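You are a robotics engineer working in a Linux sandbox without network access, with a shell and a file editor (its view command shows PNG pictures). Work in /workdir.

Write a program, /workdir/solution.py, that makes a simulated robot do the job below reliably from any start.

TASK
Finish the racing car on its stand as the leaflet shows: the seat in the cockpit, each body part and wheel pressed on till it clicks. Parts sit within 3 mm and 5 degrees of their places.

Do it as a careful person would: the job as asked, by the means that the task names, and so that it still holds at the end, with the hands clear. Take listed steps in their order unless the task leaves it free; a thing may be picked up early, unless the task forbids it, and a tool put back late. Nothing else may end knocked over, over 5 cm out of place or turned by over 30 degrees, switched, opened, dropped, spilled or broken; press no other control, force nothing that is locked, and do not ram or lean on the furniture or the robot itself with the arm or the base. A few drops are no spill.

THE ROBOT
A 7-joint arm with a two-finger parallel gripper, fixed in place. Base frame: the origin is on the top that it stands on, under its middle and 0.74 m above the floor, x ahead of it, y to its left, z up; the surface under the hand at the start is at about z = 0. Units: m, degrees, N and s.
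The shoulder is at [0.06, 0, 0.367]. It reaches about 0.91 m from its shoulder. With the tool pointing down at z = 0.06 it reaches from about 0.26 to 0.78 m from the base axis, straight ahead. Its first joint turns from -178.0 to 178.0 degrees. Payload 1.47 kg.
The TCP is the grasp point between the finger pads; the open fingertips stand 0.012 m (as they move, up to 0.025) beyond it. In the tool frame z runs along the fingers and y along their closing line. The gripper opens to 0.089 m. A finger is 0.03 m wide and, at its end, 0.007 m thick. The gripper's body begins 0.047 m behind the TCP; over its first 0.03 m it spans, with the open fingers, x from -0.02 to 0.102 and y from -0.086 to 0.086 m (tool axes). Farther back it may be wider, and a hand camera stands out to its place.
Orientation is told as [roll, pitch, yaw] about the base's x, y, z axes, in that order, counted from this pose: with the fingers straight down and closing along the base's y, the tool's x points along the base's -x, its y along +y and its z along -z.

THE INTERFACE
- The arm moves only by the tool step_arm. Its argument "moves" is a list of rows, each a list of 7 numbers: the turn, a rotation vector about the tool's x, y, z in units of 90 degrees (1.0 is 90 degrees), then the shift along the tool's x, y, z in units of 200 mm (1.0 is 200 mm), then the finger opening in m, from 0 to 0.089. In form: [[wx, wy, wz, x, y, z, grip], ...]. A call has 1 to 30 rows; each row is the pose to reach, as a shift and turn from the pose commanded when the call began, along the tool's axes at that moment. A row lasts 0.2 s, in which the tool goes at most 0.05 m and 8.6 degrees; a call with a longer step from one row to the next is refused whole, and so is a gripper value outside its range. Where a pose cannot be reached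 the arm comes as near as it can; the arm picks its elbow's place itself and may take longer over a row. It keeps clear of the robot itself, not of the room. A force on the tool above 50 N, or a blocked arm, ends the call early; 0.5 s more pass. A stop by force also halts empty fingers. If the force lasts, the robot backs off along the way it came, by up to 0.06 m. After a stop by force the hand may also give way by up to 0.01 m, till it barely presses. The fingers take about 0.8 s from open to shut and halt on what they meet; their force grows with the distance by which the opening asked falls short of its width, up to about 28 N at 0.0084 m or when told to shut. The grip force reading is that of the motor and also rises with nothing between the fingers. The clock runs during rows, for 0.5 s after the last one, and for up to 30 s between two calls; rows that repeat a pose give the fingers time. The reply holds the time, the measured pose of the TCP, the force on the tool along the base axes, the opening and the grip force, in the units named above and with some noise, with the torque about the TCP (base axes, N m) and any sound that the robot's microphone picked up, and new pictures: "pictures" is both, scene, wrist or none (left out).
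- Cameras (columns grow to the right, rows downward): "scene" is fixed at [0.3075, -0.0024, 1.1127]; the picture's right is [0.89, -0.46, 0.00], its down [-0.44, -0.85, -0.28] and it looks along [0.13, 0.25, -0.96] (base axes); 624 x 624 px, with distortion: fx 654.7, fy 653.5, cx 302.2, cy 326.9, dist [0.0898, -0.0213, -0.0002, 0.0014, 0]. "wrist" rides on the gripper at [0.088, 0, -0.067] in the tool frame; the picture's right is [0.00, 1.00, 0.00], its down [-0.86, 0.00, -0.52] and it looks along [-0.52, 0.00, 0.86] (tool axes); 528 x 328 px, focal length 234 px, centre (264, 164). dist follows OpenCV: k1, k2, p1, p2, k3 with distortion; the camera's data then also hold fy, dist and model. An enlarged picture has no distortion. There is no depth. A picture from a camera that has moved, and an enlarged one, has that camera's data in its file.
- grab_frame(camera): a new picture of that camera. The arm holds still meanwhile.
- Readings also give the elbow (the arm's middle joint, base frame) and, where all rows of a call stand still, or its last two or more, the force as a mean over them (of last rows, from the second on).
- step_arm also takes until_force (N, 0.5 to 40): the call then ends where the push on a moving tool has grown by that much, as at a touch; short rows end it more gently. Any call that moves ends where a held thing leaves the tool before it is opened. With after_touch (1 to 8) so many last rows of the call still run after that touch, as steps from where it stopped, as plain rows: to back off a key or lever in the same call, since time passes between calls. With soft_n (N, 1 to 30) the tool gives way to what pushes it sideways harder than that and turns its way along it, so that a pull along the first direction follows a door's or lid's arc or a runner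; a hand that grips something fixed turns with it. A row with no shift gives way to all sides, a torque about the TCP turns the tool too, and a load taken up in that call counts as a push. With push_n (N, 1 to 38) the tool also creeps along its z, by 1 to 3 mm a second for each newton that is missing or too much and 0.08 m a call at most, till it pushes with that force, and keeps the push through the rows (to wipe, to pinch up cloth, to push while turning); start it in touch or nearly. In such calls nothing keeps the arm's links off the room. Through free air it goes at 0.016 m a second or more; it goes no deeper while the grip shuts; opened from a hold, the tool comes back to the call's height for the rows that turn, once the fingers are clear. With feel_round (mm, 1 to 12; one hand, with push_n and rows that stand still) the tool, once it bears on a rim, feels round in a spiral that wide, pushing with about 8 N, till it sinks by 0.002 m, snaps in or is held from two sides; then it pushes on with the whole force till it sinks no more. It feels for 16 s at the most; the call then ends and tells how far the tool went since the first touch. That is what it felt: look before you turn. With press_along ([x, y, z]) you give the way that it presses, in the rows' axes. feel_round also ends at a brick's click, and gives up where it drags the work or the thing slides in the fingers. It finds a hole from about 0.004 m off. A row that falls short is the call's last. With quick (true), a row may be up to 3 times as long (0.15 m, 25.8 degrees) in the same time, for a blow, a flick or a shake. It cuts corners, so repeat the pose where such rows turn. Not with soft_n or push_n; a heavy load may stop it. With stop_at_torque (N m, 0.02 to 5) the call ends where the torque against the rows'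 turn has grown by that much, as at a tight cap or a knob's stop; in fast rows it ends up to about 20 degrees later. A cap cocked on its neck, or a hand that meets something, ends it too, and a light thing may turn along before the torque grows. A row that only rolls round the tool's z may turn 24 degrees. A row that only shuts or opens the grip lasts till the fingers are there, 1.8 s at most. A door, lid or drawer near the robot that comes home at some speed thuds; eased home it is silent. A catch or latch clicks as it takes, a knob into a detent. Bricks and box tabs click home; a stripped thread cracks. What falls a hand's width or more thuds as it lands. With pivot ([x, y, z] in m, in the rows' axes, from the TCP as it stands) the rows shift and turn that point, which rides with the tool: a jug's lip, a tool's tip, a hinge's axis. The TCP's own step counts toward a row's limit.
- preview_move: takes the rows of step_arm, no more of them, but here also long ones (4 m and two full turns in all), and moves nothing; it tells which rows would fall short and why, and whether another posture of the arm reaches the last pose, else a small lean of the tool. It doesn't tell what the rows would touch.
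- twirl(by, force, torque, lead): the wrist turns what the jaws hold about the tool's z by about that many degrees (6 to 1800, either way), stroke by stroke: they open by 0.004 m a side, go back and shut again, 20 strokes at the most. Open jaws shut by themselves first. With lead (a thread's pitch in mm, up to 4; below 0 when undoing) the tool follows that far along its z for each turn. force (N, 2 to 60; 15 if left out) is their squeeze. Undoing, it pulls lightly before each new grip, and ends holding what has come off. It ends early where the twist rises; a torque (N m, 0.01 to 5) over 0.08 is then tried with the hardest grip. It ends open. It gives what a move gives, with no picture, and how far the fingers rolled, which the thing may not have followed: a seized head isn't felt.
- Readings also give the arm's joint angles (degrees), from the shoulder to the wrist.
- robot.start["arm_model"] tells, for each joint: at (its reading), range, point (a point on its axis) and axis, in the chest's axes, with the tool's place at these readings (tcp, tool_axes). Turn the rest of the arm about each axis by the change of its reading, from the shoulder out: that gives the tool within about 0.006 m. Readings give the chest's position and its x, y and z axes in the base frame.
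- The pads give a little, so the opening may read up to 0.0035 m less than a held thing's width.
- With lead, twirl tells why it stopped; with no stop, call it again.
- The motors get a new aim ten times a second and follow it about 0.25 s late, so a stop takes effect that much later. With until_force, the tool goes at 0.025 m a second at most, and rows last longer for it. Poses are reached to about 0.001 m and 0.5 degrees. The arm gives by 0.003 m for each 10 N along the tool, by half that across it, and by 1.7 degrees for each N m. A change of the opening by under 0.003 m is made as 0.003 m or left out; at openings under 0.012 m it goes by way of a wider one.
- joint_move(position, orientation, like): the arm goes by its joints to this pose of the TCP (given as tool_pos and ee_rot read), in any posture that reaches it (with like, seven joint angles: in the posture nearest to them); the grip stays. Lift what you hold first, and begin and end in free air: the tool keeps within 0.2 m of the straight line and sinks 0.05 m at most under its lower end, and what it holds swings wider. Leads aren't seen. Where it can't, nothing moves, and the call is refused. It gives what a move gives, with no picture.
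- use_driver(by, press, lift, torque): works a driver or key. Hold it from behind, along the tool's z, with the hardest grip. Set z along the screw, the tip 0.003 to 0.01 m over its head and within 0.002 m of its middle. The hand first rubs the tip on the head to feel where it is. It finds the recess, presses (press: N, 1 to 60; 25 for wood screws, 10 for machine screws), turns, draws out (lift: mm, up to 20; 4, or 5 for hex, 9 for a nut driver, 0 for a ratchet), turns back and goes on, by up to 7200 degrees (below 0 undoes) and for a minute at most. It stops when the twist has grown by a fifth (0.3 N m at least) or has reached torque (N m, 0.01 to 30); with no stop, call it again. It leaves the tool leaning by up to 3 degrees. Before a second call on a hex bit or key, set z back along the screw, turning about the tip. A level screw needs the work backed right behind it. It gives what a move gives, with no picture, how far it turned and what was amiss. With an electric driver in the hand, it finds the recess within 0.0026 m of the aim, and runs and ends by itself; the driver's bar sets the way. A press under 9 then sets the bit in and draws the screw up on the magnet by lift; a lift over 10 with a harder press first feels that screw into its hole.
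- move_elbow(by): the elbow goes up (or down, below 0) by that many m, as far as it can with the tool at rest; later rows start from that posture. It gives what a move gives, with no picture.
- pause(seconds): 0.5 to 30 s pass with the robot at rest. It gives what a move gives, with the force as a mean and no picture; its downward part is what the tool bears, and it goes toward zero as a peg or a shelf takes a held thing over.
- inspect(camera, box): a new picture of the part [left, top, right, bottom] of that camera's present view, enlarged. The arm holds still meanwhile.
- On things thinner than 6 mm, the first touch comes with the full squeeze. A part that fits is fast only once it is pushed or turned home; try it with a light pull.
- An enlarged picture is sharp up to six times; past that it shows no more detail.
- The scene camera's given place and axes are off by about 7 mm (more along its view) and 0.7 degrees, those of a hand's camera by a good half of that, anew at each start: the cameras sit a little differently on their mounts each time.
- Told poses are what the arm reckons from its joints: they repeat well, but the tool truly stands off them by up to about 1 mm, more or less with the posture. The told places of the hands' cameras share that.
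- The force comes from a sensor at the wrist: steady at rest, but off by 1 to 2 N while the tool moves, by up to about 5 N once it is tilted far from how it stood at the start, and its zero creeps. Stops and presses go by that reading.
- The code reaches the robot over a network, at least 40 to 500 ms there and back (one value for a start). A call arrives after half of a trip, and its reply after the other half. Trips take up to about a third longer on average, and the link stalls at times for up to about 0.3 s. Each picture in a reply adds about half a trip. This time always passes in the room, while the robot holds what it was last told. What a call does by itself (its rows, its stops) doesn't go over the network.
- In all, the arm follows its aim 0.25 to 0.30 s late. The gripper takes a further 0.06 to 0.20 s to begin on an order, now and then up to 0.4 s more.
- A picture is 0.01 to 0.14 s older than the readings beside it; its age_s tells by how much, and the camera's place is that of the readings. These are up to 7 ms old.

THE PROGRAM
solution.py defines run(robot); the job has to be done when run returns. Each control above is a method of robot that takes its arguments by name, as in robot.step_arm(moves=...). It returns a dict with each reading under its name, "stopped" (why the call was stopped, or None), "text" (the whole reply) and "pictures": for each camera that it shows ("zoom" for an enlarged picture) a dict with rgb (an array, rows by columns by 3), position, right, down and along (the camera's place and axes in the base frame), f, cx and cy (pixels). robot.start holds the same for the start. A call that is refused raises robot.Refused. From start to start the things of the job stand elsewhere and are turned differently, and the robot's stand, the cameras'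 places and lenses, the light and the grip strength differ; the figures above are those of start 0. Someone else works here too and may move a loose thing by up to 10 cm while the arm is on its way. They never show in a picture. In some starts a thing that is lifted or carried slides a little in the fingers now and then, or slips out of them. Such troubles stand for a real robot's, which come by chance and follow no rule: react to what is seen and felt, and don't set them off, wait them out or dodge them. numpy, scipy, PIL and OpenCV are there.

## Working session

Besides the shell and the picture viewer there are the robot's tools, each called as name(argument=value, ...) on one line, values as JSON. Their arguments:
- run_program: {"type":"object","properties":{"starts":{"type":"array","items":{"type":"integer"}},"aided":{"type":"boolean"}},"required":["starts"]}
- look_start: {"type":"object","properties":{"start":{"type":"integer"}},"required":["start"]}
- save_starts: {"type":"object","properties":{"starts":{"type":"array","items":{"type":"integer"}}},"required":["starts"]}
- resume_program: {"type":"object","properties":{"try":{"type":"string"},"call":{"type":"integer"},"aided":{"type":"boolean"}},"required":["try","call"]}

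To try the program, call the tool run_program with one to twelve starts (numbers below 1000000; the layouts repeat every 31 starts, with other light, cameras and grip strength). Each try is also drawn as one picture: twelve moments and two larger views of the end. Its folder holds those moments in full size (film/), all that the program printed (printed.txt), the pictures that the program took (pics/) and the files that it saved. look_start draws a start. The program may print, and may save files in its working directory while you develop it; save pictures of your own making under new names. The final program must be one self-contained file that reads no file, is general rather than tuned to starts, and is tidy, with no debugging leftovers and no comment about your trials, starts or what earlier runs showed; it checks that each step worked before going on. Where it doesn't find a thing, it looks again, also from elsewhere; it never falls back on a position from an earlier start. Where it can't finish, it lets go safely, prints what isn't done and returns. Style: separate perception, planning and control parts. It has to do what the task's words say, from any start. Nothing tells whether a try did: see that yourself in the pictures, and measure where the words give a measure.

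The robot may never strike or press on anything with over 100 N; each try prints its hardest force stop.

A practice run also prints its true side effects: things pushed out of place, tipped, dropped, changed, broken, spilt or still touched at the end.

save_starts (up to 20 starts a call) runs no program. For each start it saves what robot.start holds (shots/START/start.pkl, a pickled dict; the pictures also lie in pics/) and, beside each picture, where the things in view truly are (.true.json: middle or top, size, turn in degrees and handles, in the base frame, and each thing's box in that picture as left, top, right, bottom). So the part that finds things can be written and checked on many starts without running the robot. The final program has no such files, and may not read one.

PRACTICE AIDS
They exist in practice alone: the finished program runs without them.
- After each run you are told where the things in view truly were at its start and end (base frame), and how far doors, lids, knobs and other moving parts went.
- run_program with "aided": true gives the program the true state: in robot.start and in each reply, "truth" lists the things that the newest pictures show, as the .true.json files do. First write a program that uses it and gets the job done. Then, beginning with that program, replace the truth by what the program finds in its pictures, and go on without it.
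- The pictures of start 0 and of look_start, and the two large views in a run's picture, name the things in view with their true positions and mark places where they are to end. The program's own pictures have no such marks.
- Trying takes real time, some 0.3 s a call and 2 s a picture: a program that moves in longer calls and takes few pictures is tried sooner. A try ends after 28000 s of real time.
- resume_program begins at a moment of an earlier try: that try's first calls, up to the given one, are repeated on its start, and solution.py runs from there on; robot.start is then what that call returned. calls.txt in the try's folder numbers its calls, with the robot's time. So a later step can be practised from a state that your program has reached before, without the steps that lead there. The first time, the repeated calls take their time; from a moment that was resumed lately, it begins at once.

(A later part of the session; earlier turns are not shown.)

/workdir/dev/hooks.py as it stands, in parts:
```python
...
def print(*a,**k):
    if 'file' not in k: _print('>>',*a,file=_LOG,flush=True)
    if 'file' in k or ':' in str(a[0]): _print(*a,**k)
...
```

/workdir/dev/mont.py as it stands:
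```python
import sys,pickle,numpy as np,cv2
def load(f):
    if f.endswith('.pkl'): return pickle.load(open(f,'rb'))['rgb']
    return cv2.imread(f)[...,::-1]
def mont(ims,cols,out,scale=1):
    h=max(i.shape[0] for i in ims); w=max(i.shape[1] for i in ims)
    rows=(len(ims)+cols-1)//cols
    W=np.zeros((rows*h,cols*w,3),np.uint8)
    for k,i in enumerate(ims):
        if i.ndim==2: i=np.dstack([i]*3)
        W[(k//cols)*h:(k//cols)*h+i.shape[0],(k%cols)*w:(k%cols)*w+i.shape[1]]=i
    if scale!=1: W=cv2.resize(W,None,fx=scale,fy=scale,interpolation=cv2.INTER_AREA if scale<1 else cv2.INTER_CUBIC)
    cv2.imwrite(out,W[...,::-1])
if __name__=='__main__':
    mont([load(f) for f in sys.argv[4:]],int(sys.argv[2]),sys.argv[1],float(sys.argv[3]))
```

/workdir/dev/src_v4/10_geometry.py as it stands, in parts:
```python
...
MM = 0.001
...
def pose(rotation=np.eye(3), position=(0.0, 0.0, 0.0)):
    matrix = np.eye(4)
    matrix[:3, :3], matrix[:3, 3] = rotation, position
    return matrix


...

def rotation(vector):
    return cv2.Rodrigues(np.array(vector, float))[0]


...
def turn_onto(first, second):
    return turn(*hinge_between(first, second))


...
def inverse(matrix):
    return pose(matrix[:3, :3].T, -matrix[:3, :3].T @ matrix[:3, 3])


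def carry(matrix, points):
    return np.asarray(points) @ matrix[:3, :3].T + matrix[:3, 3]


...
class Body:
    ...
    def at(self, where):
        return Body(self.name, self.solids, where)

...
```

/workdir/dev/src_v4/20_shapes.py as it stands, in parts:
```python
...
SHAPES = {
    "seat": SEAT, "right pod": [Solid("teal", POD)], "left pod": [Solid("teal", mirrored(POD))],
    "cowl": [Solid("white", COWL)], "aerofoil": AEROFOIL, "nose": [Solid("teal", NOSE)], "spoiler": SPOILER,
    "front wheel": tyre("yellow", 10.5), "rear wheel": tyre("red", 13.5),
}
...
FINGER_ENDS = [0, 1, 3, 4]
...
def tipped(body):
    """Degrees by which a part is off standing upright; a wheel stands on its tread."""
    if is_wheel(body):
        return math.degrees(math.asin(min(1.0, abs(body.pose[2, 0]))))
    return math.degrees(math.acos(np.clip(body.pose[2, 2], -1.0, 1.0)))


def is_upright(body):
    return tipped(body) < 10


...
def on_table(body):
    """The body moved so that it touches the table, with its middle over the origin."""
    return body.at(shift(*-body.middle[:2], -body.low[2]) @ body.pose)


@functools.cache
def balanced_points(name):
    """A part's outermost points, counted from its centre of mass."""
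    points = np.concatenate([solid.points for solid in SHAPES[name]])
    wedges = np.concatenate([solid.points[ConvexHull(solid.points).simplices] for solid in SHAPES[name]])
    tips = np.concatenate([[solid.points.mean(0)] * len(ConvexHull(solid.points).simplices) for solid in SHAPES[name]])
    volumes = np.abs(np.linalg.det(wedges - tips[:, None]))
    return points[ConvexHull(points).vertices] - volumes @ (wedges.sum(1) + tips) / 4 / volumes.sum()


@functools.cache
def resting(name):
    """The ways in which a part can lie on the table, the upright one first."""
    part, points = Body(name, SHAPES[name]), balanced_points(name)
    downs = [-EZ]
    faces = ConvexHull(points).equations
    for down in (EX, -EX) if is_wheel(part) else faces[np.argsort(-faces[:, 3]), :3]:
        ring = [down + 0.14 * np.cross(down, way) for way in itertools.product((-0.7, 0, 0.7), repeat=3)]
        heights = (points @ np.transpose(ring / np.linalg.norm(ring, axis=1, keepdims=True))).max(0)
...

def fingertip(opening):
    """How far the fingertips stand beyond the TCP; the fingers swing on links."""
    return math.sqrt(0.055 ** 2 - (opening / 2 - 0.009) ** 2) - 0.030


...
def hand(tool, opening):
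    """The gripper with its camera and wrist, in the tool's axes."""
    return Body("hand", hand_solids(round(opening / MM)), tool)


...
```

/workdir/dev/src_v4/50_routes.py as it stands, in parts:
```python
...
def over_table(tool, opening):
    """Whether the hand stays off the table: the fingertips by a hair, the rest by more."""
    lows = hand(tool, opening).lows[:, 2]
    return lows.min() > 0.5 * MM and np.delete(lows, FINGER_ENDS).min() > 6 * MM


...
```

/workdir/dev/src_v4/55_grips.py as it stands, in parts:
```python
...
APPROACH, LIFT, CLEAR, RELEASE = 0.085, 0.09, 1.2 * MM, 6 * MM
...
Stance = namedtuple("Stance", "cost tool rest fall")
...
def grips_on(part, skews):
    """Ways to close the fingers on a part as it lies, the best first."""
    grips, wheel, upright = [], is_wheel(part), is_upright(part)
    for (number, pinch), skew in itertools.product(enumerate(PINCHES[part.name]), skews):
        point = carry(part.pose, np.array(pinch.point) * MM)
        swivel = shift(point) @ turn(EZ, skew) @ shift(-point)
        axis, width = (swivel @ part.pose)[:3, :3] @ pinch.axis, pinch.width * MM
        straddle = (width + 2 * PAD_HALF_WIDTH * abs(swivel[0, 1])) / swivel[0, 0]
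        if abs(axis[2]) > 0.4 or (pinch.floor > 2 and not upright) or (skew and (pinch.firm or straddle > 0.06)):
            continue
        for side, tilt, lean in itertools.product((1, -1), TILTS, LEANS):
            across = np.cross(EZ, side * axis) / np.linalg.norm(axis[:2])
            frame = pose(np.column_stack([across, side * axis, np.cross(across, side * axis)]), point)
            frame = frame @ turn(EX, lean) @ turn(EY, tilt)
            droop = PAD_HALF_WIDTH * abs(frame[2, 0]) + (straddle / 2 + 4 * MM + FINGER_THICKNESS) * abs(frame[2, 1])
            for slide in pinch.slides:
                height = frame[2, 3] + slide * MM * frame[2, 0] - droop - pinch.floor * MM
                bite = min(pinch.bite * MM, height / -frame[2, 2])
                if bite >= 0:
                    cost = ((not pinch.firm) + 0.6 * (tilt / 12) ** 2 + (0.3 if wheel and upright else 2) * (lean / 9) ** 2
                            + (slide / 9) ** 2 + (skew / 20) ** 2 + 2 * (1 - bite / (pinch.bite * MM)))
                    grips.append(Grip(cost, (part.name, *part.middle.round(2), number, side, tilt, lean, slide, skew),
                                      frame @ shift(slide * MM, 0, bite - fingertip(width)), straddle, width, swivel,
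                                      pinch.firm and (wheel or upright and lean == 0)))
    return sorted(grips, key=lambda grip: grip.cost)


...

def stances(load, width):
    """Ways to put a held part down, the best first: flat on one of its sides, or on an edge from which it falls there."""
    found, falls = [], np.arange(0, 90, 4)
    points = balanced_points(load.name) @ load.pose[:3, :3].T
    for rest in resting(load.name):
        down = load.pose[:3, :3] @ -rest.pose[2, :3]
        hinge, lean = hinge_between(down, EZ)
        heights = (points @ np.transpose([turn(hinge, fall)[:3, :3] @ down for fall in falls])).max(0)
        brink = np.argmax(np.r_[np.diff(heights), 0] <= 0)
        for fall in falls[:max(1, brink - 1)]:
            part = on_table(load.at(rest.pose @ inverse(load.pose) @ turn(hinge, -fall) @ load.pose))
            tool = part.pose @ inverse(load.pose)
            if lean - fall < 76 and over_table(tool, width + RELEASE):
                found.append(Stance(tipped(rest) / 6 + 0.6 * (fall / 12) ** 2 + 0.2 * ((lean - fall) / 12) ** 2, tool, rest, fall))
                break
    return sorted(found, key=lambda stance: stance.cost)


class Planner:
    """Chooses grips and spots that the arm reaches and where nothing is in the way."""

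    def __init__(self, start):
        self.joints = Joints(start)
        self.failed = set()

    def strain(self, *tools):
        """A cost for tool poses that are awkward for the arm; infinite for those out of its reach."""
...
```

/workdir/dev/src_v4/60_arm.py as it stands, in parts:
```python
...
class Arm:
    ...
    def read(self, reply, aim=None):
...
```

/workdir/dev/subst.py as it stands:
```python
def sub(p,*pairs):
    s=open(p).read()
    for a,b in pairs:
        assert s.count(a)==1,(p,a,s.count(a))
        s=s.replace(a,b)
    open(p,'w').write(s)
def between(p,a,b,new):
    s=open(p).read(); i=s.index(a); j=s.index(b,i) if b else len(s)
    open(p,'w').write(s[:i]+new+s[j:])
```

```bash
cd /workdir && cat dev/sum.sh; cat dev/fits.py; for s in 8; do echo "=== $s"; grep -n -A200 "DROP nose" runs/034_start$s/log.txt | cut -c1-220 | head -80; done
```

```text
#!/bin/bash
# compact per-run summary
for d in "$@"; do echo "#### $d"; python3 - "$d" <<'P'
import sys,re
L=open(sys.argv[1]+'/log.txt').read().split('\n')
cur=[]; out=[]
for l in L:
    if l.startswith('>>'): cur.append('!'+l[3:].split(':')[-1])
    elif 'heard' in l: cur.append(('h'+l.split('heard:')[1].split('/')[0].strip()[:12]+'@'+(re.search(r"until_force': ([\d]+)",l) or [0,'-'])[1]).replace('snap@26',''))
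    elif l.startswith('  feel'): cur.append('f'+l.split()[1])
    elif l.startswith('  set down'): cur.append('SD')
    elif l.startswith('  slid'): cur.append('slid')
    elif l.startswith('  searched'): cur.append('S'+l.split('missing')[1].strip().replace('[]',''))
    elif 'flipped True' in l: cur.append('FLIP')
    elif l.startswith('  on car'):
        v=[float(x) for x in re.findall(r'-?\d+\.\d*',l)]
        cur.append(('ok' if 'True' in l else 'BAD')+(f'{sum(x*x for x in v[:3])**.5:.1f}/{sum(x*x for x in v[3:])**.5:.1f}' if v else ''))
    elif l.startswith('=='):
        w=l[3:].split(' call ')[0]; out.append(''.join(x[0] for x in w.split()[:-1])+('' if w.endswith('True') else ' FAILED')+'['+' '.join(cur)+']'); cur=[]
print(' '.join(out),' '.join(cur))
P
done
from lib import *
def six(T): return np.r_[T[:3,3]*1000,np.degrees(rotation_vector(T))].round(1)
def unplain(p):
    name,solids,T=p
    return Body(name,SHAPES[name] if solids is None else [Solid(s,q/MM,pl) for s,q,pl in solids],T)
def load_fits(run,want=lambda who,n,name:True):
    f=open(f'../runs/{run}/fits.pkl','rb')
    while True:
        try: who,n,jpg,fo,c,told,cam,bodies,others,rest=pickle.load(f)
        except EOFError: return
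        if not want(who,n,bodies[0][0] if bodies else None): continue
        v=View(dict(rgb=cv2.imdecode(np.frombuffer(jpg,np.uint8),1),f=fo,cx=c[0],cy=c[1],right=told[:3,0],down=told[:3,1],along=told[:3,2],position=told[:3,3]),inverse(told)@cam)
        yield who,n,v,[unplain(b) for b in bodies],[unplain(b) for b in others],rest
def save(ims,cols=3,scale=0.8):
    fs=[]
    for i,im in enumerate(ims): cv2.imwrite(f'/tmp/im{i}.png',im[...,::-1]); fs.append(f'/tmp/im{i}.png')
    os.system(f'python3 mont.py ../v/a.png {cols} {scale} '+' '.join(fs))
=== 8
243:  DROP nose [127.98  70.11  99.75   0.08   0.01  77.32]
244-  ! travel INJECTED
245->> nose cone: INJECTED
246-  travel -> [ 42.42   0.44   0.42 180.     0.   -27.  ] j [58.0, -28.0, -14.0, 137.0, -10.0, 44.0, 8.0] call 370
247-   rec#69 [0.47, 0.447, 0.015] ('nose', [0.4769, 0.445, 0.0156], 66.8, -0.99, 0.94)
248-   facing eye -0.39 gold 0.00 flipped False
249-   rec#70 [0.202, 0.375, 0.015] ('front wheel', [0.2052, 0.3746, 0.0207], -180.0, 1.0, 0.89)
250-  searched; missing []
251-  pick nose ((4, 1, -12, 9, -9, 0), np.float64(0.033), [0.0, 0.0, 0.0], False)
252-  pick nose ((4, 1, -12, 9, -9, 0), np.float64(0.033), [0.0, 0.0, 0.0], False)
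253-  travel -> [ 42.44   0.62   0.11 244.64  13.07   0.37] j [50.0, 46.0, -15.0, 87.0, 31.0, 53.0, 42.0] call 377
254-   fit#71 refine nose sup 0.99 moved [ 1.15  0.03 -0.18  0.32 -1.39 -0.23]
255-  refine nose [ 477.93  444.97   15.49   96.21 -145.85   -3.95]
256-  pick nose ((4, 1, -12, 0, 0, 0), np.float64(0.033), [0.0, 0.0, 0.0], False)
257-  travel -> [ 42.21   0.64   0.11 245.57   9.69   7.66] j [49.0, 56.0, -16.0, 69.0, 25.0, 67.0, 50.0] call 382
258-   fit#72 refine nose sup 0.98 moved [ 0.77 -0.78  0.9  -3.72  1.12  0.46]
259-  refine nose [ 478.84  444.57   16.62   94.93 -143.16   -0.13]
260-  pick nose ((4, 1, -12, 9, 0, 0), np.float64(0.033), [0.0, 0.0, 0.0], False)
261-   fit#73 refine nose sup 0.98 moved [ 0.28  0.05 -0.33  2.85 -1.09 -0.36]
262-  refine nose [ 478.99  444.35   16.12   96.   -145.4    -2.86]
263-   fit#74 load_in nose sup 0.68 moved [0.1  0.58 0.01 0.01 0.02 1.75]
264-  elbow [55.0, 49.0, -18.0, 105.0, -51.0, 42.0, 38.0] [0. 0. 0. 0. 0. 0.] t: 578.3
265-  travel -> [ 25.31   0.55   0.05 158.14 -43.73 -11.84] j [55.0, 49.0, -18.0, 105.0, -51.0, 42.0, 38.0] call 396
266-   call 397 step_arm {'until_force': 3.5} stopped in row 22: FORCE | force: [0.4, 0.6, 1.4] / gripper_width: 0.0184
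267-  push 3.5 True [559.7 235.2  29.3]
268-  set down
269-  elbow [42.0, -28.0, -14.0, 137.0, -11.0, 44.0, 9.0] [0. 0. 0. 0. 0. 0.] t: 592.9
270-  travel -> [ 25.2    0.44   0.42 180.    -0.   -27.  ] j [42.0, -28.0, -14.0, 137.0, -11.0, 44.0, 9.0] call 403
271-   rec#75 [0.55, 0.184, 0.015] ('nose', [0.5542, 0.1888, 0.0156], 140.6, -1.0, 1.0)
272-  searched; missing []
273-  pick nose ((4, 1, -12, 0, 0, 0), np.float64(0.033), [0.0, 0.0, 0.0], False)
274-  travel -> [ 23.24   0.58   0.11 152.55  -3.16  11.87] j [34.0, 46.0, -14.0, 85.0, 8.0, 61.0, -31.0] call 410
275-   fit#76 refine nose sup 1.00 moved [ 1.14  1.93  1.8  -0.56  0.3  -0.53]
276-  refine nose [555.36 190.71  17.37 166.03 -60.52  -5.93]
277-  pick nose ((4, 1, -12, 0, 0, 0), np.float64(0.033), [0.0, 0.0, 0.0], False)
278-   fit#77 refine nose sup 1.00 moved [ 0.95  1.12  0.62  1.05  0.45 -0.14]
279-  refine nose [556.36 191.71  18.02 166.72 -60.92  -7.18]
280-   fit#78 load_in nose sup 0.69 moved [ 1.34  1.6   0.02 -0.    0.03  0.86]
281-  travel -> [ 24.07   0.53   0.05  21.83 -47.36  16.31] j [44.0, 61.0, -6.0, 79.0, -35.0, 76.0, -122.0] call 424
282-   call 425 step_arm {'until_force': 3.5} stopped in row 22: FORCE | force: [-1.1, 0.5, 1.8] / gripper_width: 0.0181
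283-  push 3.5 True [545.7 216.6  28.5]
284-  set down
285-  travel -> [ 23.97   0.44   0.42 180.     0.   -27.  ] j [40.0, -28.0, -14.0, 137.0, -10.0, 44.0, 7.0] call 431
286-   rec#79 [0.591, 0.174, 0.015] ('nose', [0.583, 0.1758, 0.0168], -102.5, -0.99, 1.0)
287-  searched; missing []
288-  pick nose ((2, -1, -12, 0, 0, 0), np.float64(0.041), [0.0, 0.0, 0.0], False)
289-  travel -> [ 15.57   0.6    0.11 207.94   6.02  10.39] j [27.0, 51.0, -18.0, 78.0, 22.0, 65.0, 14.0] call 437
290-   fit#80 refine nose sup 1.00 moved [ 3.11 -0.46  0.44  3.05  0.71  0.31]
291-  refine nose [586.17 175.07  17.45 137.37 110.52  10.67]
292-  pick nose ((2, -1, -12, 0, 0, 0), np.float64(0.041), [0.0, 0.0, 0.0], False)
293-   fit#81 refine nose sup 1.00 moved [-0.   -0.21 -0.92  0.58  0.27  0.01]
294-  refine nose [586.19 174.81  16.58 137.87 110.86  10.94]
295-   fit#82 load_in nose sup 0.79 moved [ 1.   -0.87  0.    0.   -0.05 -0.01]
296-  elbow [51.0, 56.0, -16.0, 91.0, -38.0, 57.0, 47.0] [0. 0. 0. 0. 0. 0.] t: 683.7
297-  travel -> [ 23.98   0.56   0.05 182.88 -46.27   0.49] j [51.0, 56.0, -16.0, 91.0, -38.0, 57.0, 47.0] call 451
298-   call 452 step_arm {'until_force': 3.5} stopped in row 19: FORCE | force: [-0.3, 0.5, 0.6] / gripper_width: 0.0275
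299-  push 3.5 True [573.4 228.9  34. ]
300-  set down
301-  elbow [31.0, -28.0, -6.0, 138.0, -5.0, 43.0, 3.0] [0. 0. 0. 0. 0. 0.] t: 696.6
302-  travel -> [ 23.97   0.44   0.42 180.    -0.   -27.  ] j [31.0, -28.0, -6.0, 138.0, -5.0, 43.0, 3.0] call 457
303-   rec#83 [0.555, 0.193, 0.015] ('nose', [0.5495, 0.1887, 0.0162], -57.9, -0.99, 1.0)
304-  searched; missing []
305-  pick nose ((2, -1, -12, -9, 0, 0), np.float64(0.041), [0.0, 0.0, 0.0], False)
306-  travel -> [ 22.72   0.58   0.11 170.3   -4.09  11.47] j [28.0, 46.0, -5.0, 84.0, 0.0, 61.0, -8.0] call 463
307-   fit#84 refine nose sup 1.00 moved [ 2.21  1.46  1.38 -5.93 -6.63 -0.54]
308-  refine nose [551.06 190.76  17.71  84.41 153.29   8.13]
309-  pick nose ((2, -1, -12, 9, 0, 0), np.float64(0.041), [0.0, 0.0, 0.0], False)
310-  travel -> [ 21.09   0.59   0.11 168.09   4.78  13.2 ] j [21.0, 49.0, -2.0, 79.0, 6.0, 66.0, -17.0] call 468
311-   fit#85 refine nose sup 1.00 moved [ 0.44 -0.45  0.21 -1.36 -0.79 -0.33]
312-  refine nose [551.42 190.44  17.98  84.1  151.98   6.82]
313-  pick nose ((2, -1, -12, 9, 0, 0), np.float64(0.041), [0.0, 0.0, 0.0], False)
314-   fit#86 refine nose sup 1.00 moved [ 0.23  0.14 -1.04 -0.22  0.19 -0.01]
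315-  refine nose [551.66 190.6   16.97  84.13 152.05   6.39]
316-   fit#87 load_in nose sup 0.83 moved [ 1.14 -0.82 -0.    0.01 -0.08  1.52]
317-  travel -> [ 24.04   0.56   0.05 179.17 -41.     0.48] j [58.0, 55.0, -26.0, 94.0, -24.0, 49.0, 34.0] call 481
318-   call 482 step_arm {'until_force': 3.5} stopped in row 19: FORCE | force: [0.3, 0.4, 1.4] / gripper_width: 0.0289
319-  push 3.5 True [572.8 228.5  34. ]
320-  set down
321-  elbow [51.0, -30.0, -24.0, 137.0, -19.0, 45.0, 14.0] [0. 0. 0. 0. 0. 0.] t: 750.7
322-  travel -> [ 23.98   0.44   0.42 180.     0.   -27.  ] j [51.0, -30.0, -24.0, 137.0, -19.0, 45.0, 14.0] call 488
```

```bash
cd /workdir && for s in 10; do echo "=== $s"; grep -n -A200 "DROP left pod" runs/034_start$s/log.txt | cut -c1-200 | head -70; done
```

```text
=== 10
179:  DROP left pod [ -12.   -116.65   83.63    1.23   -0.6   -44.88]
180-  ! travel INJECTED
181-  ! set_down INJECTED
182->> left side pod: INJECTED
183-  travel -> [ 27.35   0.44   0.42 180.     0.   -27.  ] j [18.0, -28.0, 8.0, 137.0, 6.0, 43.0, -4.0] call 262
184-   rec#52 [0.227, 0.151, 0.015] ('left pod', [0.2245, 0.1521, 0.0225], 99.5, -1.0, 0.93)
185-  searched; missing []
186-  pick left pod ((0, -1, -12, 9, 0, 0), np.float64(0.0708), [0.0, 0.0, 0.0], False)
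187-  pick left pod ((0, -1, -12, 9, 0, 0), np.float64(0.0708), [0.0, 0.0, 0.0], False)
188-  travel -> [ 46.47   0.25   0.12 126.26  -5.46  12.74] j [34.0, -4.0, 15.0, 162.0, -6.0, 35.0, -45.0] call 268
189-   fit#53 refine left pod sup 0.99 moved [-0.22 -0.32 -0.14  0.44 -0.01 -0.31]
190-  refine left pod [ 224.3   151.76   22.34 -135.71  115.58   -1.83]
191-  pick left pod ((0, -1, -12, 9, 0, 0), np.float64(0.0708), [0.0, 0.0, 0.0], False)
192-   fit#54 refine left pod sup 0.99 moved [-0.29  0.69  0.16 -1.25 -1.23  0.9 ]
193-  refine left pod [ 223.77  152.66   22.46 -136.71  114.54   -4.54]
194->> left side pod: the fingers missed it
195-  pick left pod ((1, -1, -12, 9, 9, 0), np.float64(0.0708), [0.0, 0.0, 0.0], False)
196-  pick left pod ((1, -1, -12, 9, 9, 0), np.float64(0.0708), [0.0, 0.0, 0.0], False)
197-  travel -> [ 46.55   0.25   0.11 125.81  -6.21  11.82] j [32.0, -5.0, 18.0, 163.0, -7.0, 34.0, -44.0] call 283
198-   fit#55 refine left pod sup 1.00 moved [-0.56 -3.81 -0.54  1.65  0.37  0.51]
199-  refine left pod [ 223.27  148.54   21.94 -136.41  113.35   -2.42]
200-  pick left pod ((0, -1, -12, 9, 0, 0), np.float64(0.0708), [0.0, 0.0, 0.0], False)
201-   fit#56 refine left pod sup 1.00 moved [-0.15 -0.22 -0.71  1.98  0.49 -0.06]
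202-  refine left pod [ 223.2   147.96   21.25 -135.37  112.73    0.11]
203-   fit#57 load_in left pod sup 0.94 moved [-1.09 -0.24  0.07 -0.02  0.04  1.45]
204-  travel -> [ 0.59  0.55  0.05 80.62 60.14  9.14] j [-30.0, 68.0, 17.0, 75.0, 36.0, 76.0, -140.0] call 298
205-   call 299 step_arm {'until_force': 3.5} stopped in row 18: FORCE | force: [-0.8, 1.1, 1.7] / gripper_width: 0.0578
206-  push 3.5 True [611.5   4.   30.2]
207-  set down
208-  elbow [-1.0, -27.0, 1.0, 138.0, 1.0, 43.0, -1.0] [0. 0. 0. 0. 0. 0.] t: 542.3
209-  travel -> [  0.42   0.44   0.42 180.    -0.   -27.  ] j [-1.0, -27.0, 1.0, 138.0, 1.0, 43.0, -1.0] call 304
210-   rec#58 [0.613, 0.021, 0.015] ('left pod', [0.6099, 0.0106, 0.012], 90.5, 0.04, 0.99)
211-  searched; missing []
212-  pick left pod ((0, -1, -24, 0, 0, 0), np.float64(0.0708), [0.0, 0.0, 0.0], False)
213-  travel -> [  6.14   0.55   0.11  95.82 -23.98   1.35] j [8.0, 37.0, 7.0, 103.0, -37.0, 51.0, -50.0] call 311
214-   fit#59 refine left pod sup 1.00 moved [ 0.17 -0.01 -0.2  -2.89  1.24 -0.49]
215-  refine left pod [609.97  10.65  12.34 -69.84  69.99  69.1 ]
216-  pick left pod ((0, -1, -24, 0, 0, 0), np.float64(0.0708), [0.0, 0.0, 0.0], False)
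217-   fit#60 refine left pod sup 1.00 moved [ 0.01 -0.02 -0.16 -1.88 -0.13  0.07]
218-  refine left pod [609.99  10.64  12.56 -71.33  71.24  68.15]
219->> left side pod: the fingers missed it
220-  pick left pod ((0, -1, -12, 0, 0, 0), np.float64(0.0708), [0.0, 0.0, 0.0], False)
221-  travel -> [  4.02   0.55   0.12  93.87 -11.97   0.88] j [-2.0, 34.0, 11.0, 106.0, -26.0, 44.0, -64.0] call 326
222-   fit#61 refine left pod sup 1.00 moved [-1.62 -1.4   0.09 -0.55  0.16 -0.25]
223-  refine left pod [608.32   9.25  12.75 -71.48  71.87  67.82]
224-  pick left pod ((0, -1, -12, 0, 0, 0), np.float64(0.0708), [0.0, 0.0, 0.0], False)
225-   fit#62 refine left pod sup 1.00 moved [-0.09 -0.12 -0.28 -0.11  0.04 -0.25]
226-  refine left pod [608.18   9.13  12.49 -71.35  72.11  67.62]
227->> left side pod: the fingers missed it
228-  pick left pod ((0, 1, 24, 0, 0, 0), np.float64(0.0708), [0.0, 0.0, 0.0], False)
229-  travel -> [  6.03   0.55   0.11 276.32 -23.82   2.92] j [33.0, 40.0, -22.0, 103.0, -12.0, 47.0, 114.0] call 341
230-   fit#63 refine left pod sup 1.00 moved [-2.99 -1.17 -0.    3.48  1.19  0.36]
231-  refine left pod [605.27   7.95  11.82 -68.53  70.24  70.47]
232-  pick left pod ((0, 1, 24, 0, 0, 0), np.float64(0.0708), [0.0, 0.0, 0.0], False)
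233-   fit#64 refine left pod sup 1.00 moved [ 0.12 -0.2   0.37 -1.28 -0.09 -0.03]
234-  refine left pod [605.38   7.77  12.45 -69.48  71.15  69.76]
235->> left side pod: the fingers missed it
236-  pick left pod ((0, -1, -36, 0, 0, 0), np.float64(0.0708), [0.0, 0.0, 0.0], False)
237-  travel -> [  7.83   0.55   0.1   97.38 -35.5    6.09] j [17.0, 45.0, 3.0, 94.0, -40.0, 64.0, -45.0] call 357
238-   fit#65 refine left pod sup 0.99 moved [-3.32 -0.57 -0.03 -2.33 -1.66  0.85]
239-  refine left pod [602.21   7.23  12.88 -72.59  71.25  67.98]
240-  pick left pod ((0, -1, -24, 0, 0, 0), np.float64(0.0708), [0.0, 0.0, 0.0], False)
241-  travel -> [  5.92   0.54   0.11  95.15 -23.93   1.89] j [9.0, 36.0, 5.0, 105.0, -35.0, 50.0, -52.0] call 363
242-   fit#66 refine left pod sup 1.00 moved [-0.07 -0.18  0.06 -0.03 -0.11 -0.43]
243-  refine left pod [602.05   7.05  12.95 -72.33  71.41  67.58]
244-  pick left pod ((0, -1, -24, 0, 0, 0), np.float64(0.0708), [0.0, 0.0, 0.0], False)
245-   fit#67 refine left pod sup 0.00 moved [-0.39 -0.32  0.   -0.   -0.01 -0.32]
246-   rec#68 [0.602, 0.018, 0.013] ('left pod', [0.5758, -0.0373, 0.0123], 99.0, -0.04, 0.89)
247-  refine left pod [575.8  -37.31  12.26 -78.3   65.46  73.59]
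248->> left side pod: it has been moved
```

```bash
cd /workdir/dev && cat lib.py | head -40; cat mont.py; python3 mont.py ../v/a.png 3 0.8 ../runs/034_start10/o053.jpg ../runs/034_start10/o054.jpg ../runs/034_start10/o060.jpg ../runs/034_start8/o076.jpg ../runs/034_start8/o082.jpg $(ls ../runs/034_start12/o*.jpg | tail -1); python3 - <<'P'
from lib import *
for n in SHAPES:
    print(n,[( (-r.pose[2,:3]).round(2).tolist(), round(tipped(r))) for r in resting(n)])
P
```

```text
import glob,pickle,sys,os,time,json,numpy as np,cv2
np.set_printoptions(precision=3,suppress=True,linewidth=200)
for f in sorted(glob.glob('/workdir/src/*.py')):
    exec(compile(open(f).read(),f,'exec'))
from mont import mont
NAMES={'racing seat':'seat','right side pod':'right pod','left side pod':'left pod','engine cowl':'cowl','front aerofoil':'aerofoil','nose cone':'nose','tail spoiler':'spoiler','yellow-ringed slick tyre':'front wheel','red-ringed slick tyre':'rear wheel'}
def overlay(view,bodies,scale=1,others=()):
    im=cv2.resize(view.rgb.astype(np.uint8),None,fx=scale,fy=scale,interpolation=cv2.INTER_CUBIC)
    for b in bodies:
        if b.name in('hand','stand'):
            for ring,_ in silhouettes(view,b): cv2.polylines(im,[(ring*scale).clip(-3000,3000).astype(np.int32)],True,(0,255,0),1)
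            continue
        o=Outline(view,b.solids,inverse(view.camera)@b.pose,[(c.solids,inverse(view.camera)@c.pose) for c in list(bodies)+list(others) if c is not b],4)
        for p in o.pixels: cv2.circle(im,tuple(int(v*16) for v in p*scale*1.0-0.5),12,(255,0,255),-1,8,4)
    return im
def load_pic(f):
    d=json.load(open(f[:-4]+'.json')); d['rgb']=cv2.imread(f)[...,::-1].copy(); return d
import sys,pickle,numpy as np,cv2
def load(f):
    if f.endswith('.pkl'): return pickle.load(open(f,'rb'))['rgb']
    return cv2.imread(f)[...,::-1]
def mont(ims,cols,out,scale=1):
    h=max(i.shape[0] for i in ims); w=max(i.shape[1] for i in ims)
    rows=(len(ims)+cols-1)//cols
    W=np.zeros((rows*h,cols*w,3),np.uint8)
    for k,i in enumerate(ims):
        if i.ndim==2: i=np.dstack([i]*3)
        W[(k//cols)*h:(k//cols)*h+i.shape[0],(k%cols)*w:(k%cols)*w+i.shape[1]]=i
    if scale!=1: W=cv2.resize(W,None,fx=scale,fy=scale,interpolation=cv2.INTER_AREA if scale<1 else cv2.INTER_CUBIC)
    cv2.imwrite(out,W[...,::-1])
if __name__=='__main__':
    mont([load(f) for f in sys.argv[4:]],int(sys.argv[2]),sys.argv[1],float(sys.argv[3]))
seat [([-0.0, -0.0, -1.0], 0), ([1.0, -0.0, -0.0], 90), ([-1.0, -0.0, -0.0], 90), ([-0.0, 1.0, -0.0], 90), ([-0.0, -0.74, 0.68], 133)]
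right pod [([-0.0, -0.0, -1.0], 0), ([-1.0, 0.0, 0.05], 93), ([-0.01, 0.08, 1.0], 175), ([1.0, 0.01, 0.05], 93), ([-0.0, -1.0, -0.0], 90)]
left pod [([-0.0, -0.0, -1.0], 0), ([1.0, 0.0, 0.05], 93), ([0.01, 0.08, 1.0], 175), ([-1.0, 0.01, 0.05], 93), ([-0.0, -1.0, -0.0], 90)]
cowl [([-0.0, -0.0, -1.0], 0), ([1.0, 0.01, 0.05], 93), ([-1.0, 0.01, 0.05], 93), ([-0.01, 0.34, 0.94], 160), ([0.5, 0.31, 0.81], 144), ([-0.5, 0.31, 0.81], 144)]
aerofoil [([-0.0, -0.0, -1.0], 0), ([-0.0, -0.08, 1.0], 176), ([-0.0, 1.0, -0.01], 89)]
nose [([-0.0, -0.0, -1.0], 0), ([-0.01, -0.07, 1.0], 176), ([1.0, -0.06, 0.06], 93), ([-1.0, -0.06, 0.06], 93)]
spoiler [([-0.0, -0.0, -1.0], 0), ([-0.0, 0.98, -0.21], 78), ([-0.0, -1.0, -0.05], 87), ([-0.0, -0.07, 1.0], 176), ([1.0, -0.0, -0.0], 90), ([-1.0, -0.0, -0.0], 90)]
front wheel [([-0.0, -0.0, -1.0], 0), ([1.0, -0.0, -0.0], 90), ([-1.0, -0.0, -0.0], 90)]
rear wheel [([-0.0, -0.0, -1.0], 0), ([1.0, -0.0, -0.0], 90), ([-1.0, -0.0, -0.0], 90)]
```

View /workdir/v/a.png

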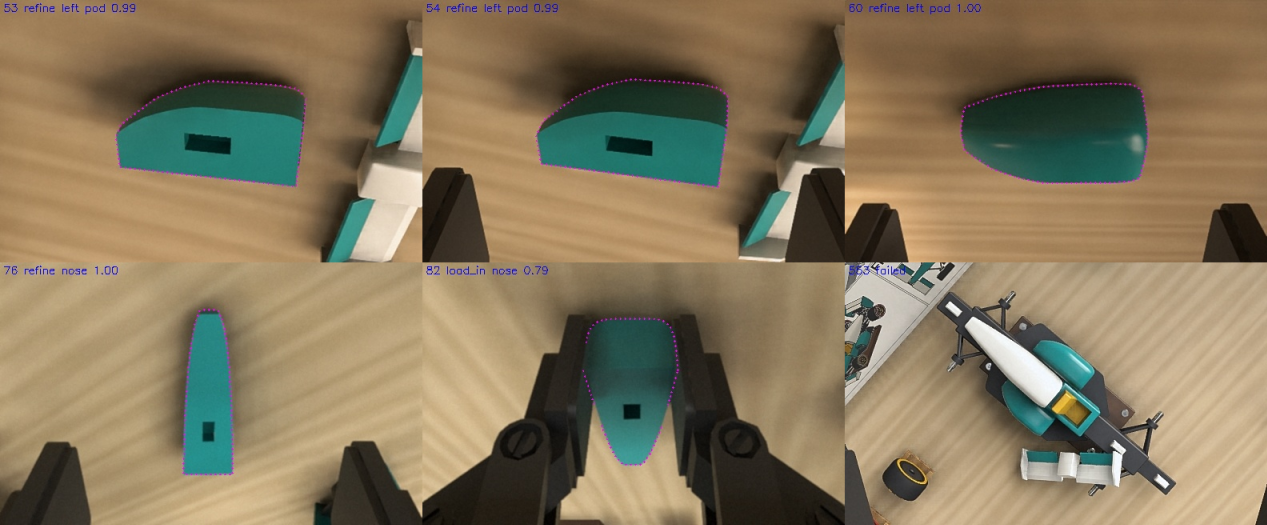

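```bash
cd /workdir && cat dev/subst.py && python3 - <<'P'
exec(open('dev/subst.py').read())
sub('src/20_shapes.py',('''def fingertip(opening):''','''@functools.cache
def tumbles(name):
    """Directions in a part's axes that may point down as it is let go, such that it is sure how it comes to rest.

    Also gives for each the number of that way of lying, and the degrees by which the part has to fall for it."""
    points, rests = balanced_points(name), np.array([-rest.pose[2, :3] for rest in resting(name)])
    levels, angles = np.linspace(-1, 1, 1500), np.arange(1500) * math.pi * (3 - math.sqrt(5))
    downs = starts = np.c_[np.sqrt(1 - levels ** 2)[:, None] * np.c_[np.cos(angles), np.sin(angles)], levels]
    for stride in np.linspace(0.05, 0.005, 120):
        touching = points[(downs @ points.T).argmax(1)]
        downs = unit(downs - stride * unit(touching - downs * (touching * downs).sum(1, keepdims=True)))
    ends = np.where((downs @ rests.T).max(1) > 0.97, (downs @ rests.T).argmax(1), -1)
    sure = (ends >= 0) & ((starts @ starts.T < math.cos(math.radians(14))) | (ends[:, None] == ends)).all(1)
    falls = np.degrees(np.arccos((starts * rests[ends]).sum(1).clip(-1, 1)))
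    return np.r_[rests, starts[sure]], np.r_[np.arange(len(rests)), ends[sure]], np.r_[np.zeros(len(rests)), falls[sure]]


def fingertip(opening):'''))
sub('src/10_geometry.py',('''def rotation(vector):''','''def unit(vectors):
    return vectors / np.maximum(np.linalg.norm(vectors, axis=-1, keepdims=True), 1e-12)


def rotation(vector):'''))
between('src/55_grips.py','def stances(load, width):','class Planner:','''def stances(load, width):
    """Ways to put a held part down, the best first: flat on one of its sides, or on an edge from which it falls there."""
    downs, ends, falls = tumbles(load.name)
    downs, rests = downs @ load.pose[:3, :3].T, resting(load.name)
    depth = (balanced_points(load.name) @ load.pose[:3, :3].T @ downs.T).max(0)
    depth += downs @ carry(load.pose, centre_of_mass(load.name))
    heights = [depth - (points @ downs.T).max(0) for points in hand(np.eye(4), width + RELEASE).points]
    leans = np.degrees(np.arccos(downs[:, 2].clip(-1, 1)))
    costs = np.array([(tipped(rest) + 60 * (not is_upright(rest))) / 8 for rest in rests])[ends]
    costs += falls / 8 + (falls > 0) + 0.15 * (leans / 12) ** 2 + 4 * np.abs(downs[:, 1])
    costs[~over_table(np.array(heights))] = math.inf
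    chosen = {np.argmin(np.where((ends == end) & (leans < most), costs, math.inf)): None
              for end in range(len(rests)) for most in (50, 65, 80)}
    found = []
    for best in sorted(chosen, key=lambda best: costs[best]):
        if costs[best] < math.inf and leans[best] < 80:
            rest = rests[ends[best]]
            tilt = turn_onto(load.pose[:3, :3].T @ downs[best], -rest.pose[2, :3])
            found.append(Stance(costs[best], on_table(rest.at(rest.pose @ tilt)).pose @ inverse(load.pose), rest, falls[best]))
    return found


''')
P
grep -n "over_table\|balanced_points" src/*
```

```text
def sub(p,*pairs):
    s=open(p).read()
    for a,b in pairs:
        assert s.count(a)==1,(p,a,s.count(a))
        s=s.replace(a,b)
    open(p,'w').write(s)
def between(p,a,b,new):
    s=open(p).read(); i=s.index(a); j=s.index(b,i) if b else len(s)
    open(p,'w').write(s[:i]+new+s[j:])
src/20_shapes.py:119:def balanced_points(name):
src/20_shapes.py:131:    part, points = Body(name, SHAPES[name]), balanced_points(name)
src/20_shapes.py:147:    points, rests = balanced_points(name), np.array([-rest.pose[2, :3] for rest in resting(name)])
src/50_routes.py:111:def over_table(tool, opening):
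src/55_grips.py:130:    depth = (balanced_points(load.name) @ load.pose[:3, :3].T @ downs.T).max(0)
src/55_grips.py:136:    costs[~over_table(np.array(heights))] = math.inf
src/55_grips.py:169:        if home[2, 2] > -0.6 or not over_table(home, width + RELEASE):
src/55_grips.py:220:            if gap > CLEAR and over_table(grip.tool, opening) and room(poses[:2], opening, None, [part], 0.5 * MM) >= 0.5 * MM:
```

```bash
cd /workdir && python3 - <<'P'
exec(open('dev/subst.py').read())
between('src/55_grips.py','def stances(load, width):','class Planner:','''def stances(load, width):
    """Ways to put a held part down, the best first: flat on one of its sides, or on an edge from which it falls there."""
    (downs, ends, falls), rests = tumbles(load.name), resting(load.name)
    seen = downs @ load.pose[:3, :3].T
    table = (np.concatenate(load.points) @ seen.T).max(0)
    lows = np.array([table - (points @ seen.T).max(0) for points in hand(np.eye(4), width + RELEASE).points])
    leans = np.degrees(np.arccos(seen[:, 2].clip(-1, 1)))
    costs = np.array([tipped(rest) / 8 + 8 * (not is_upright(rest)) for rest in rests])[ends]
    costs += falls / 8 + (falls > 0) + 0.15 * (leans / 12) ** 2 + 4 * np.abs(seen[:, 1])
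    groups = [np.flatnonzero(high_enough(lows) & (ends == end) & (leans < most))
              for end in range(len(rests)) for most in (50, 65, 80)]
    found = []
    for best in {group[costs[group].argmin()] for group in groups if len(group)}:
        rest = rests[ends[best]]
        poised = on_table(rest.at(rest.pose @ turn_onto(downs[best], downs[ends[best]])))
        found.append(Stance(costs[best], poised.pose @ inverse(load.pose), rest, falls[best]))
    return sorted(found, key=lambda stance: stance.cost)


''')
sub('src/50_routes.py',('''def over_table(tool, opening):
    """Whether the hand stays off the table: the fingertips by a hair, the rest by more."""
    lows = hand(tool, opening).lows[:, 2]
    return lows.min() > 0.5 * MM and np.delete(lows, FINGER_ENDS).min() > 6 * MM
''','''def high_enough(lows):
    """Whether the hand's solids at these heights stay off the table: the fingertips by a hair, the rest by more."""
    return (lows.min(0) > 0.5 * MM) & (np.delete(lows, FINGER_ENDS, axis=0).min(0) > 6 * MM)


def over_table(tool, opening):
    return high_enough(hand(tool, opening).lows[:, 2])
'''))
sub('src/55_grips.py',("(pinch.floor > 2 and not upright)","(pinch.firm and not (upright or wheel))"),
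 ("pinch.firm and (wheel or upright and lean == 0)","pinch.firm and (wheel or lean == 0)"))
P
cat dev/t_plan.py | head -50
```

```text
from lib import *
from layouts import things
def scene(s):
    T=things(s); ty=[t for t in T if 'tyre' in t['name']]; c=np.mean([t['centre'][:2] for t in ty],0); ref=shift(*c,0)@turn(EZ,ty[0]['yaw'])@shift(0,-0.06,0)
    loose=[]; leaf=Body('leaflet',LEAFLET,ref@shift(0,0.16,0))
    for t in T:
        P=shift(*t['centre'][:2],0.0225 if 'tyre' in t['name'] else 0)@turn(EZ,t['yaw'])
        if 'tyre' in t['name'] and (inverse(ref)@P)[0,3]<0: P=P@turn(EZ,180)
        if t['name'] in NAMES: loose.append(Body(NAMES[t['name']],SHAPES[NAMES[t['name']]],P))
        if t['name']=='car leaflet': leaf=Body('leaflet',LEAFLET,P@shift(0,-0.0965,0))
    return Body('chassis',CHASSIS,ref),leaf,loose
if __name__=='__main__':
  for s in map(int,sys.argv[1:]) if len(sys.argv)>1 else range(31):
    st=pickle.load(open(f'../shots/{s}/start.pkl','rb')); P=Planner(st); car,leaf,loose=scene(s); out=[]; cradles=[Body('cradle',CRADLE,shift(*b.middle[:2],0)@turn(EZ,heading(b.pose))) for b in loose if is_wheel(b)]; t0=time.time()
    for w in STEPS:
        c=[b for b in loose if b.name==w.part and (not is_wheel(b) or ((inverse(car.pose)@b.pose)[0,3]>0)==(w.pose[0,3]>0))]
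        if c:
            b=c[0]; loose.remove(b); obs=loose+[leaf,ROBOT_STAND]+cradles; k=P.pick(b,w,car,obs)
            if k is None: o=P.first_to_take(b,w,car,obs); o=None if o is b else o; out.append(f'{w.title}: '+(f'BLOCKER {o.name} {P.pick(o,[q for q in STEPS if q.part==o.name][0],car,[q for q in obs if q is not o]+[b]) is not None}' if o else 'NONE'))
            else:
                note=''
                if k.grip.key[4]!=0 or k.grip.key[6:]!=(0,0,0,0): note+=str(k.grip.key[4:]).replace(' ','')
                if k.draw.any(): note+=f' draw{np.linalg.norm(k.draw)*1000:.0f}'
                b=b.at(k.grip.swivel@b.pose)
                if P.onward_cost(b,k.grip,w,car,obs)>=DETOUR: note+=' stage' if P.spare_spot(in_hand(b,k.grip.tool),k.grip.width,w,car,obs,b.middle) is not None else ' NOSPOT'
                if note: out.append(f'{w.title.split()[-1] if "wheel" not in w.title else w.title}:{note}')
        car=Body('chassis',car.solids+[Solid(x.stuff,carry(w.pose,x.points)/MM,x.plain) for x in SHAPES[w.part]],car.pose)
    print(s,'; '.join(out),f'[{time.time()-t0:.1f}s]',flush=True)
```

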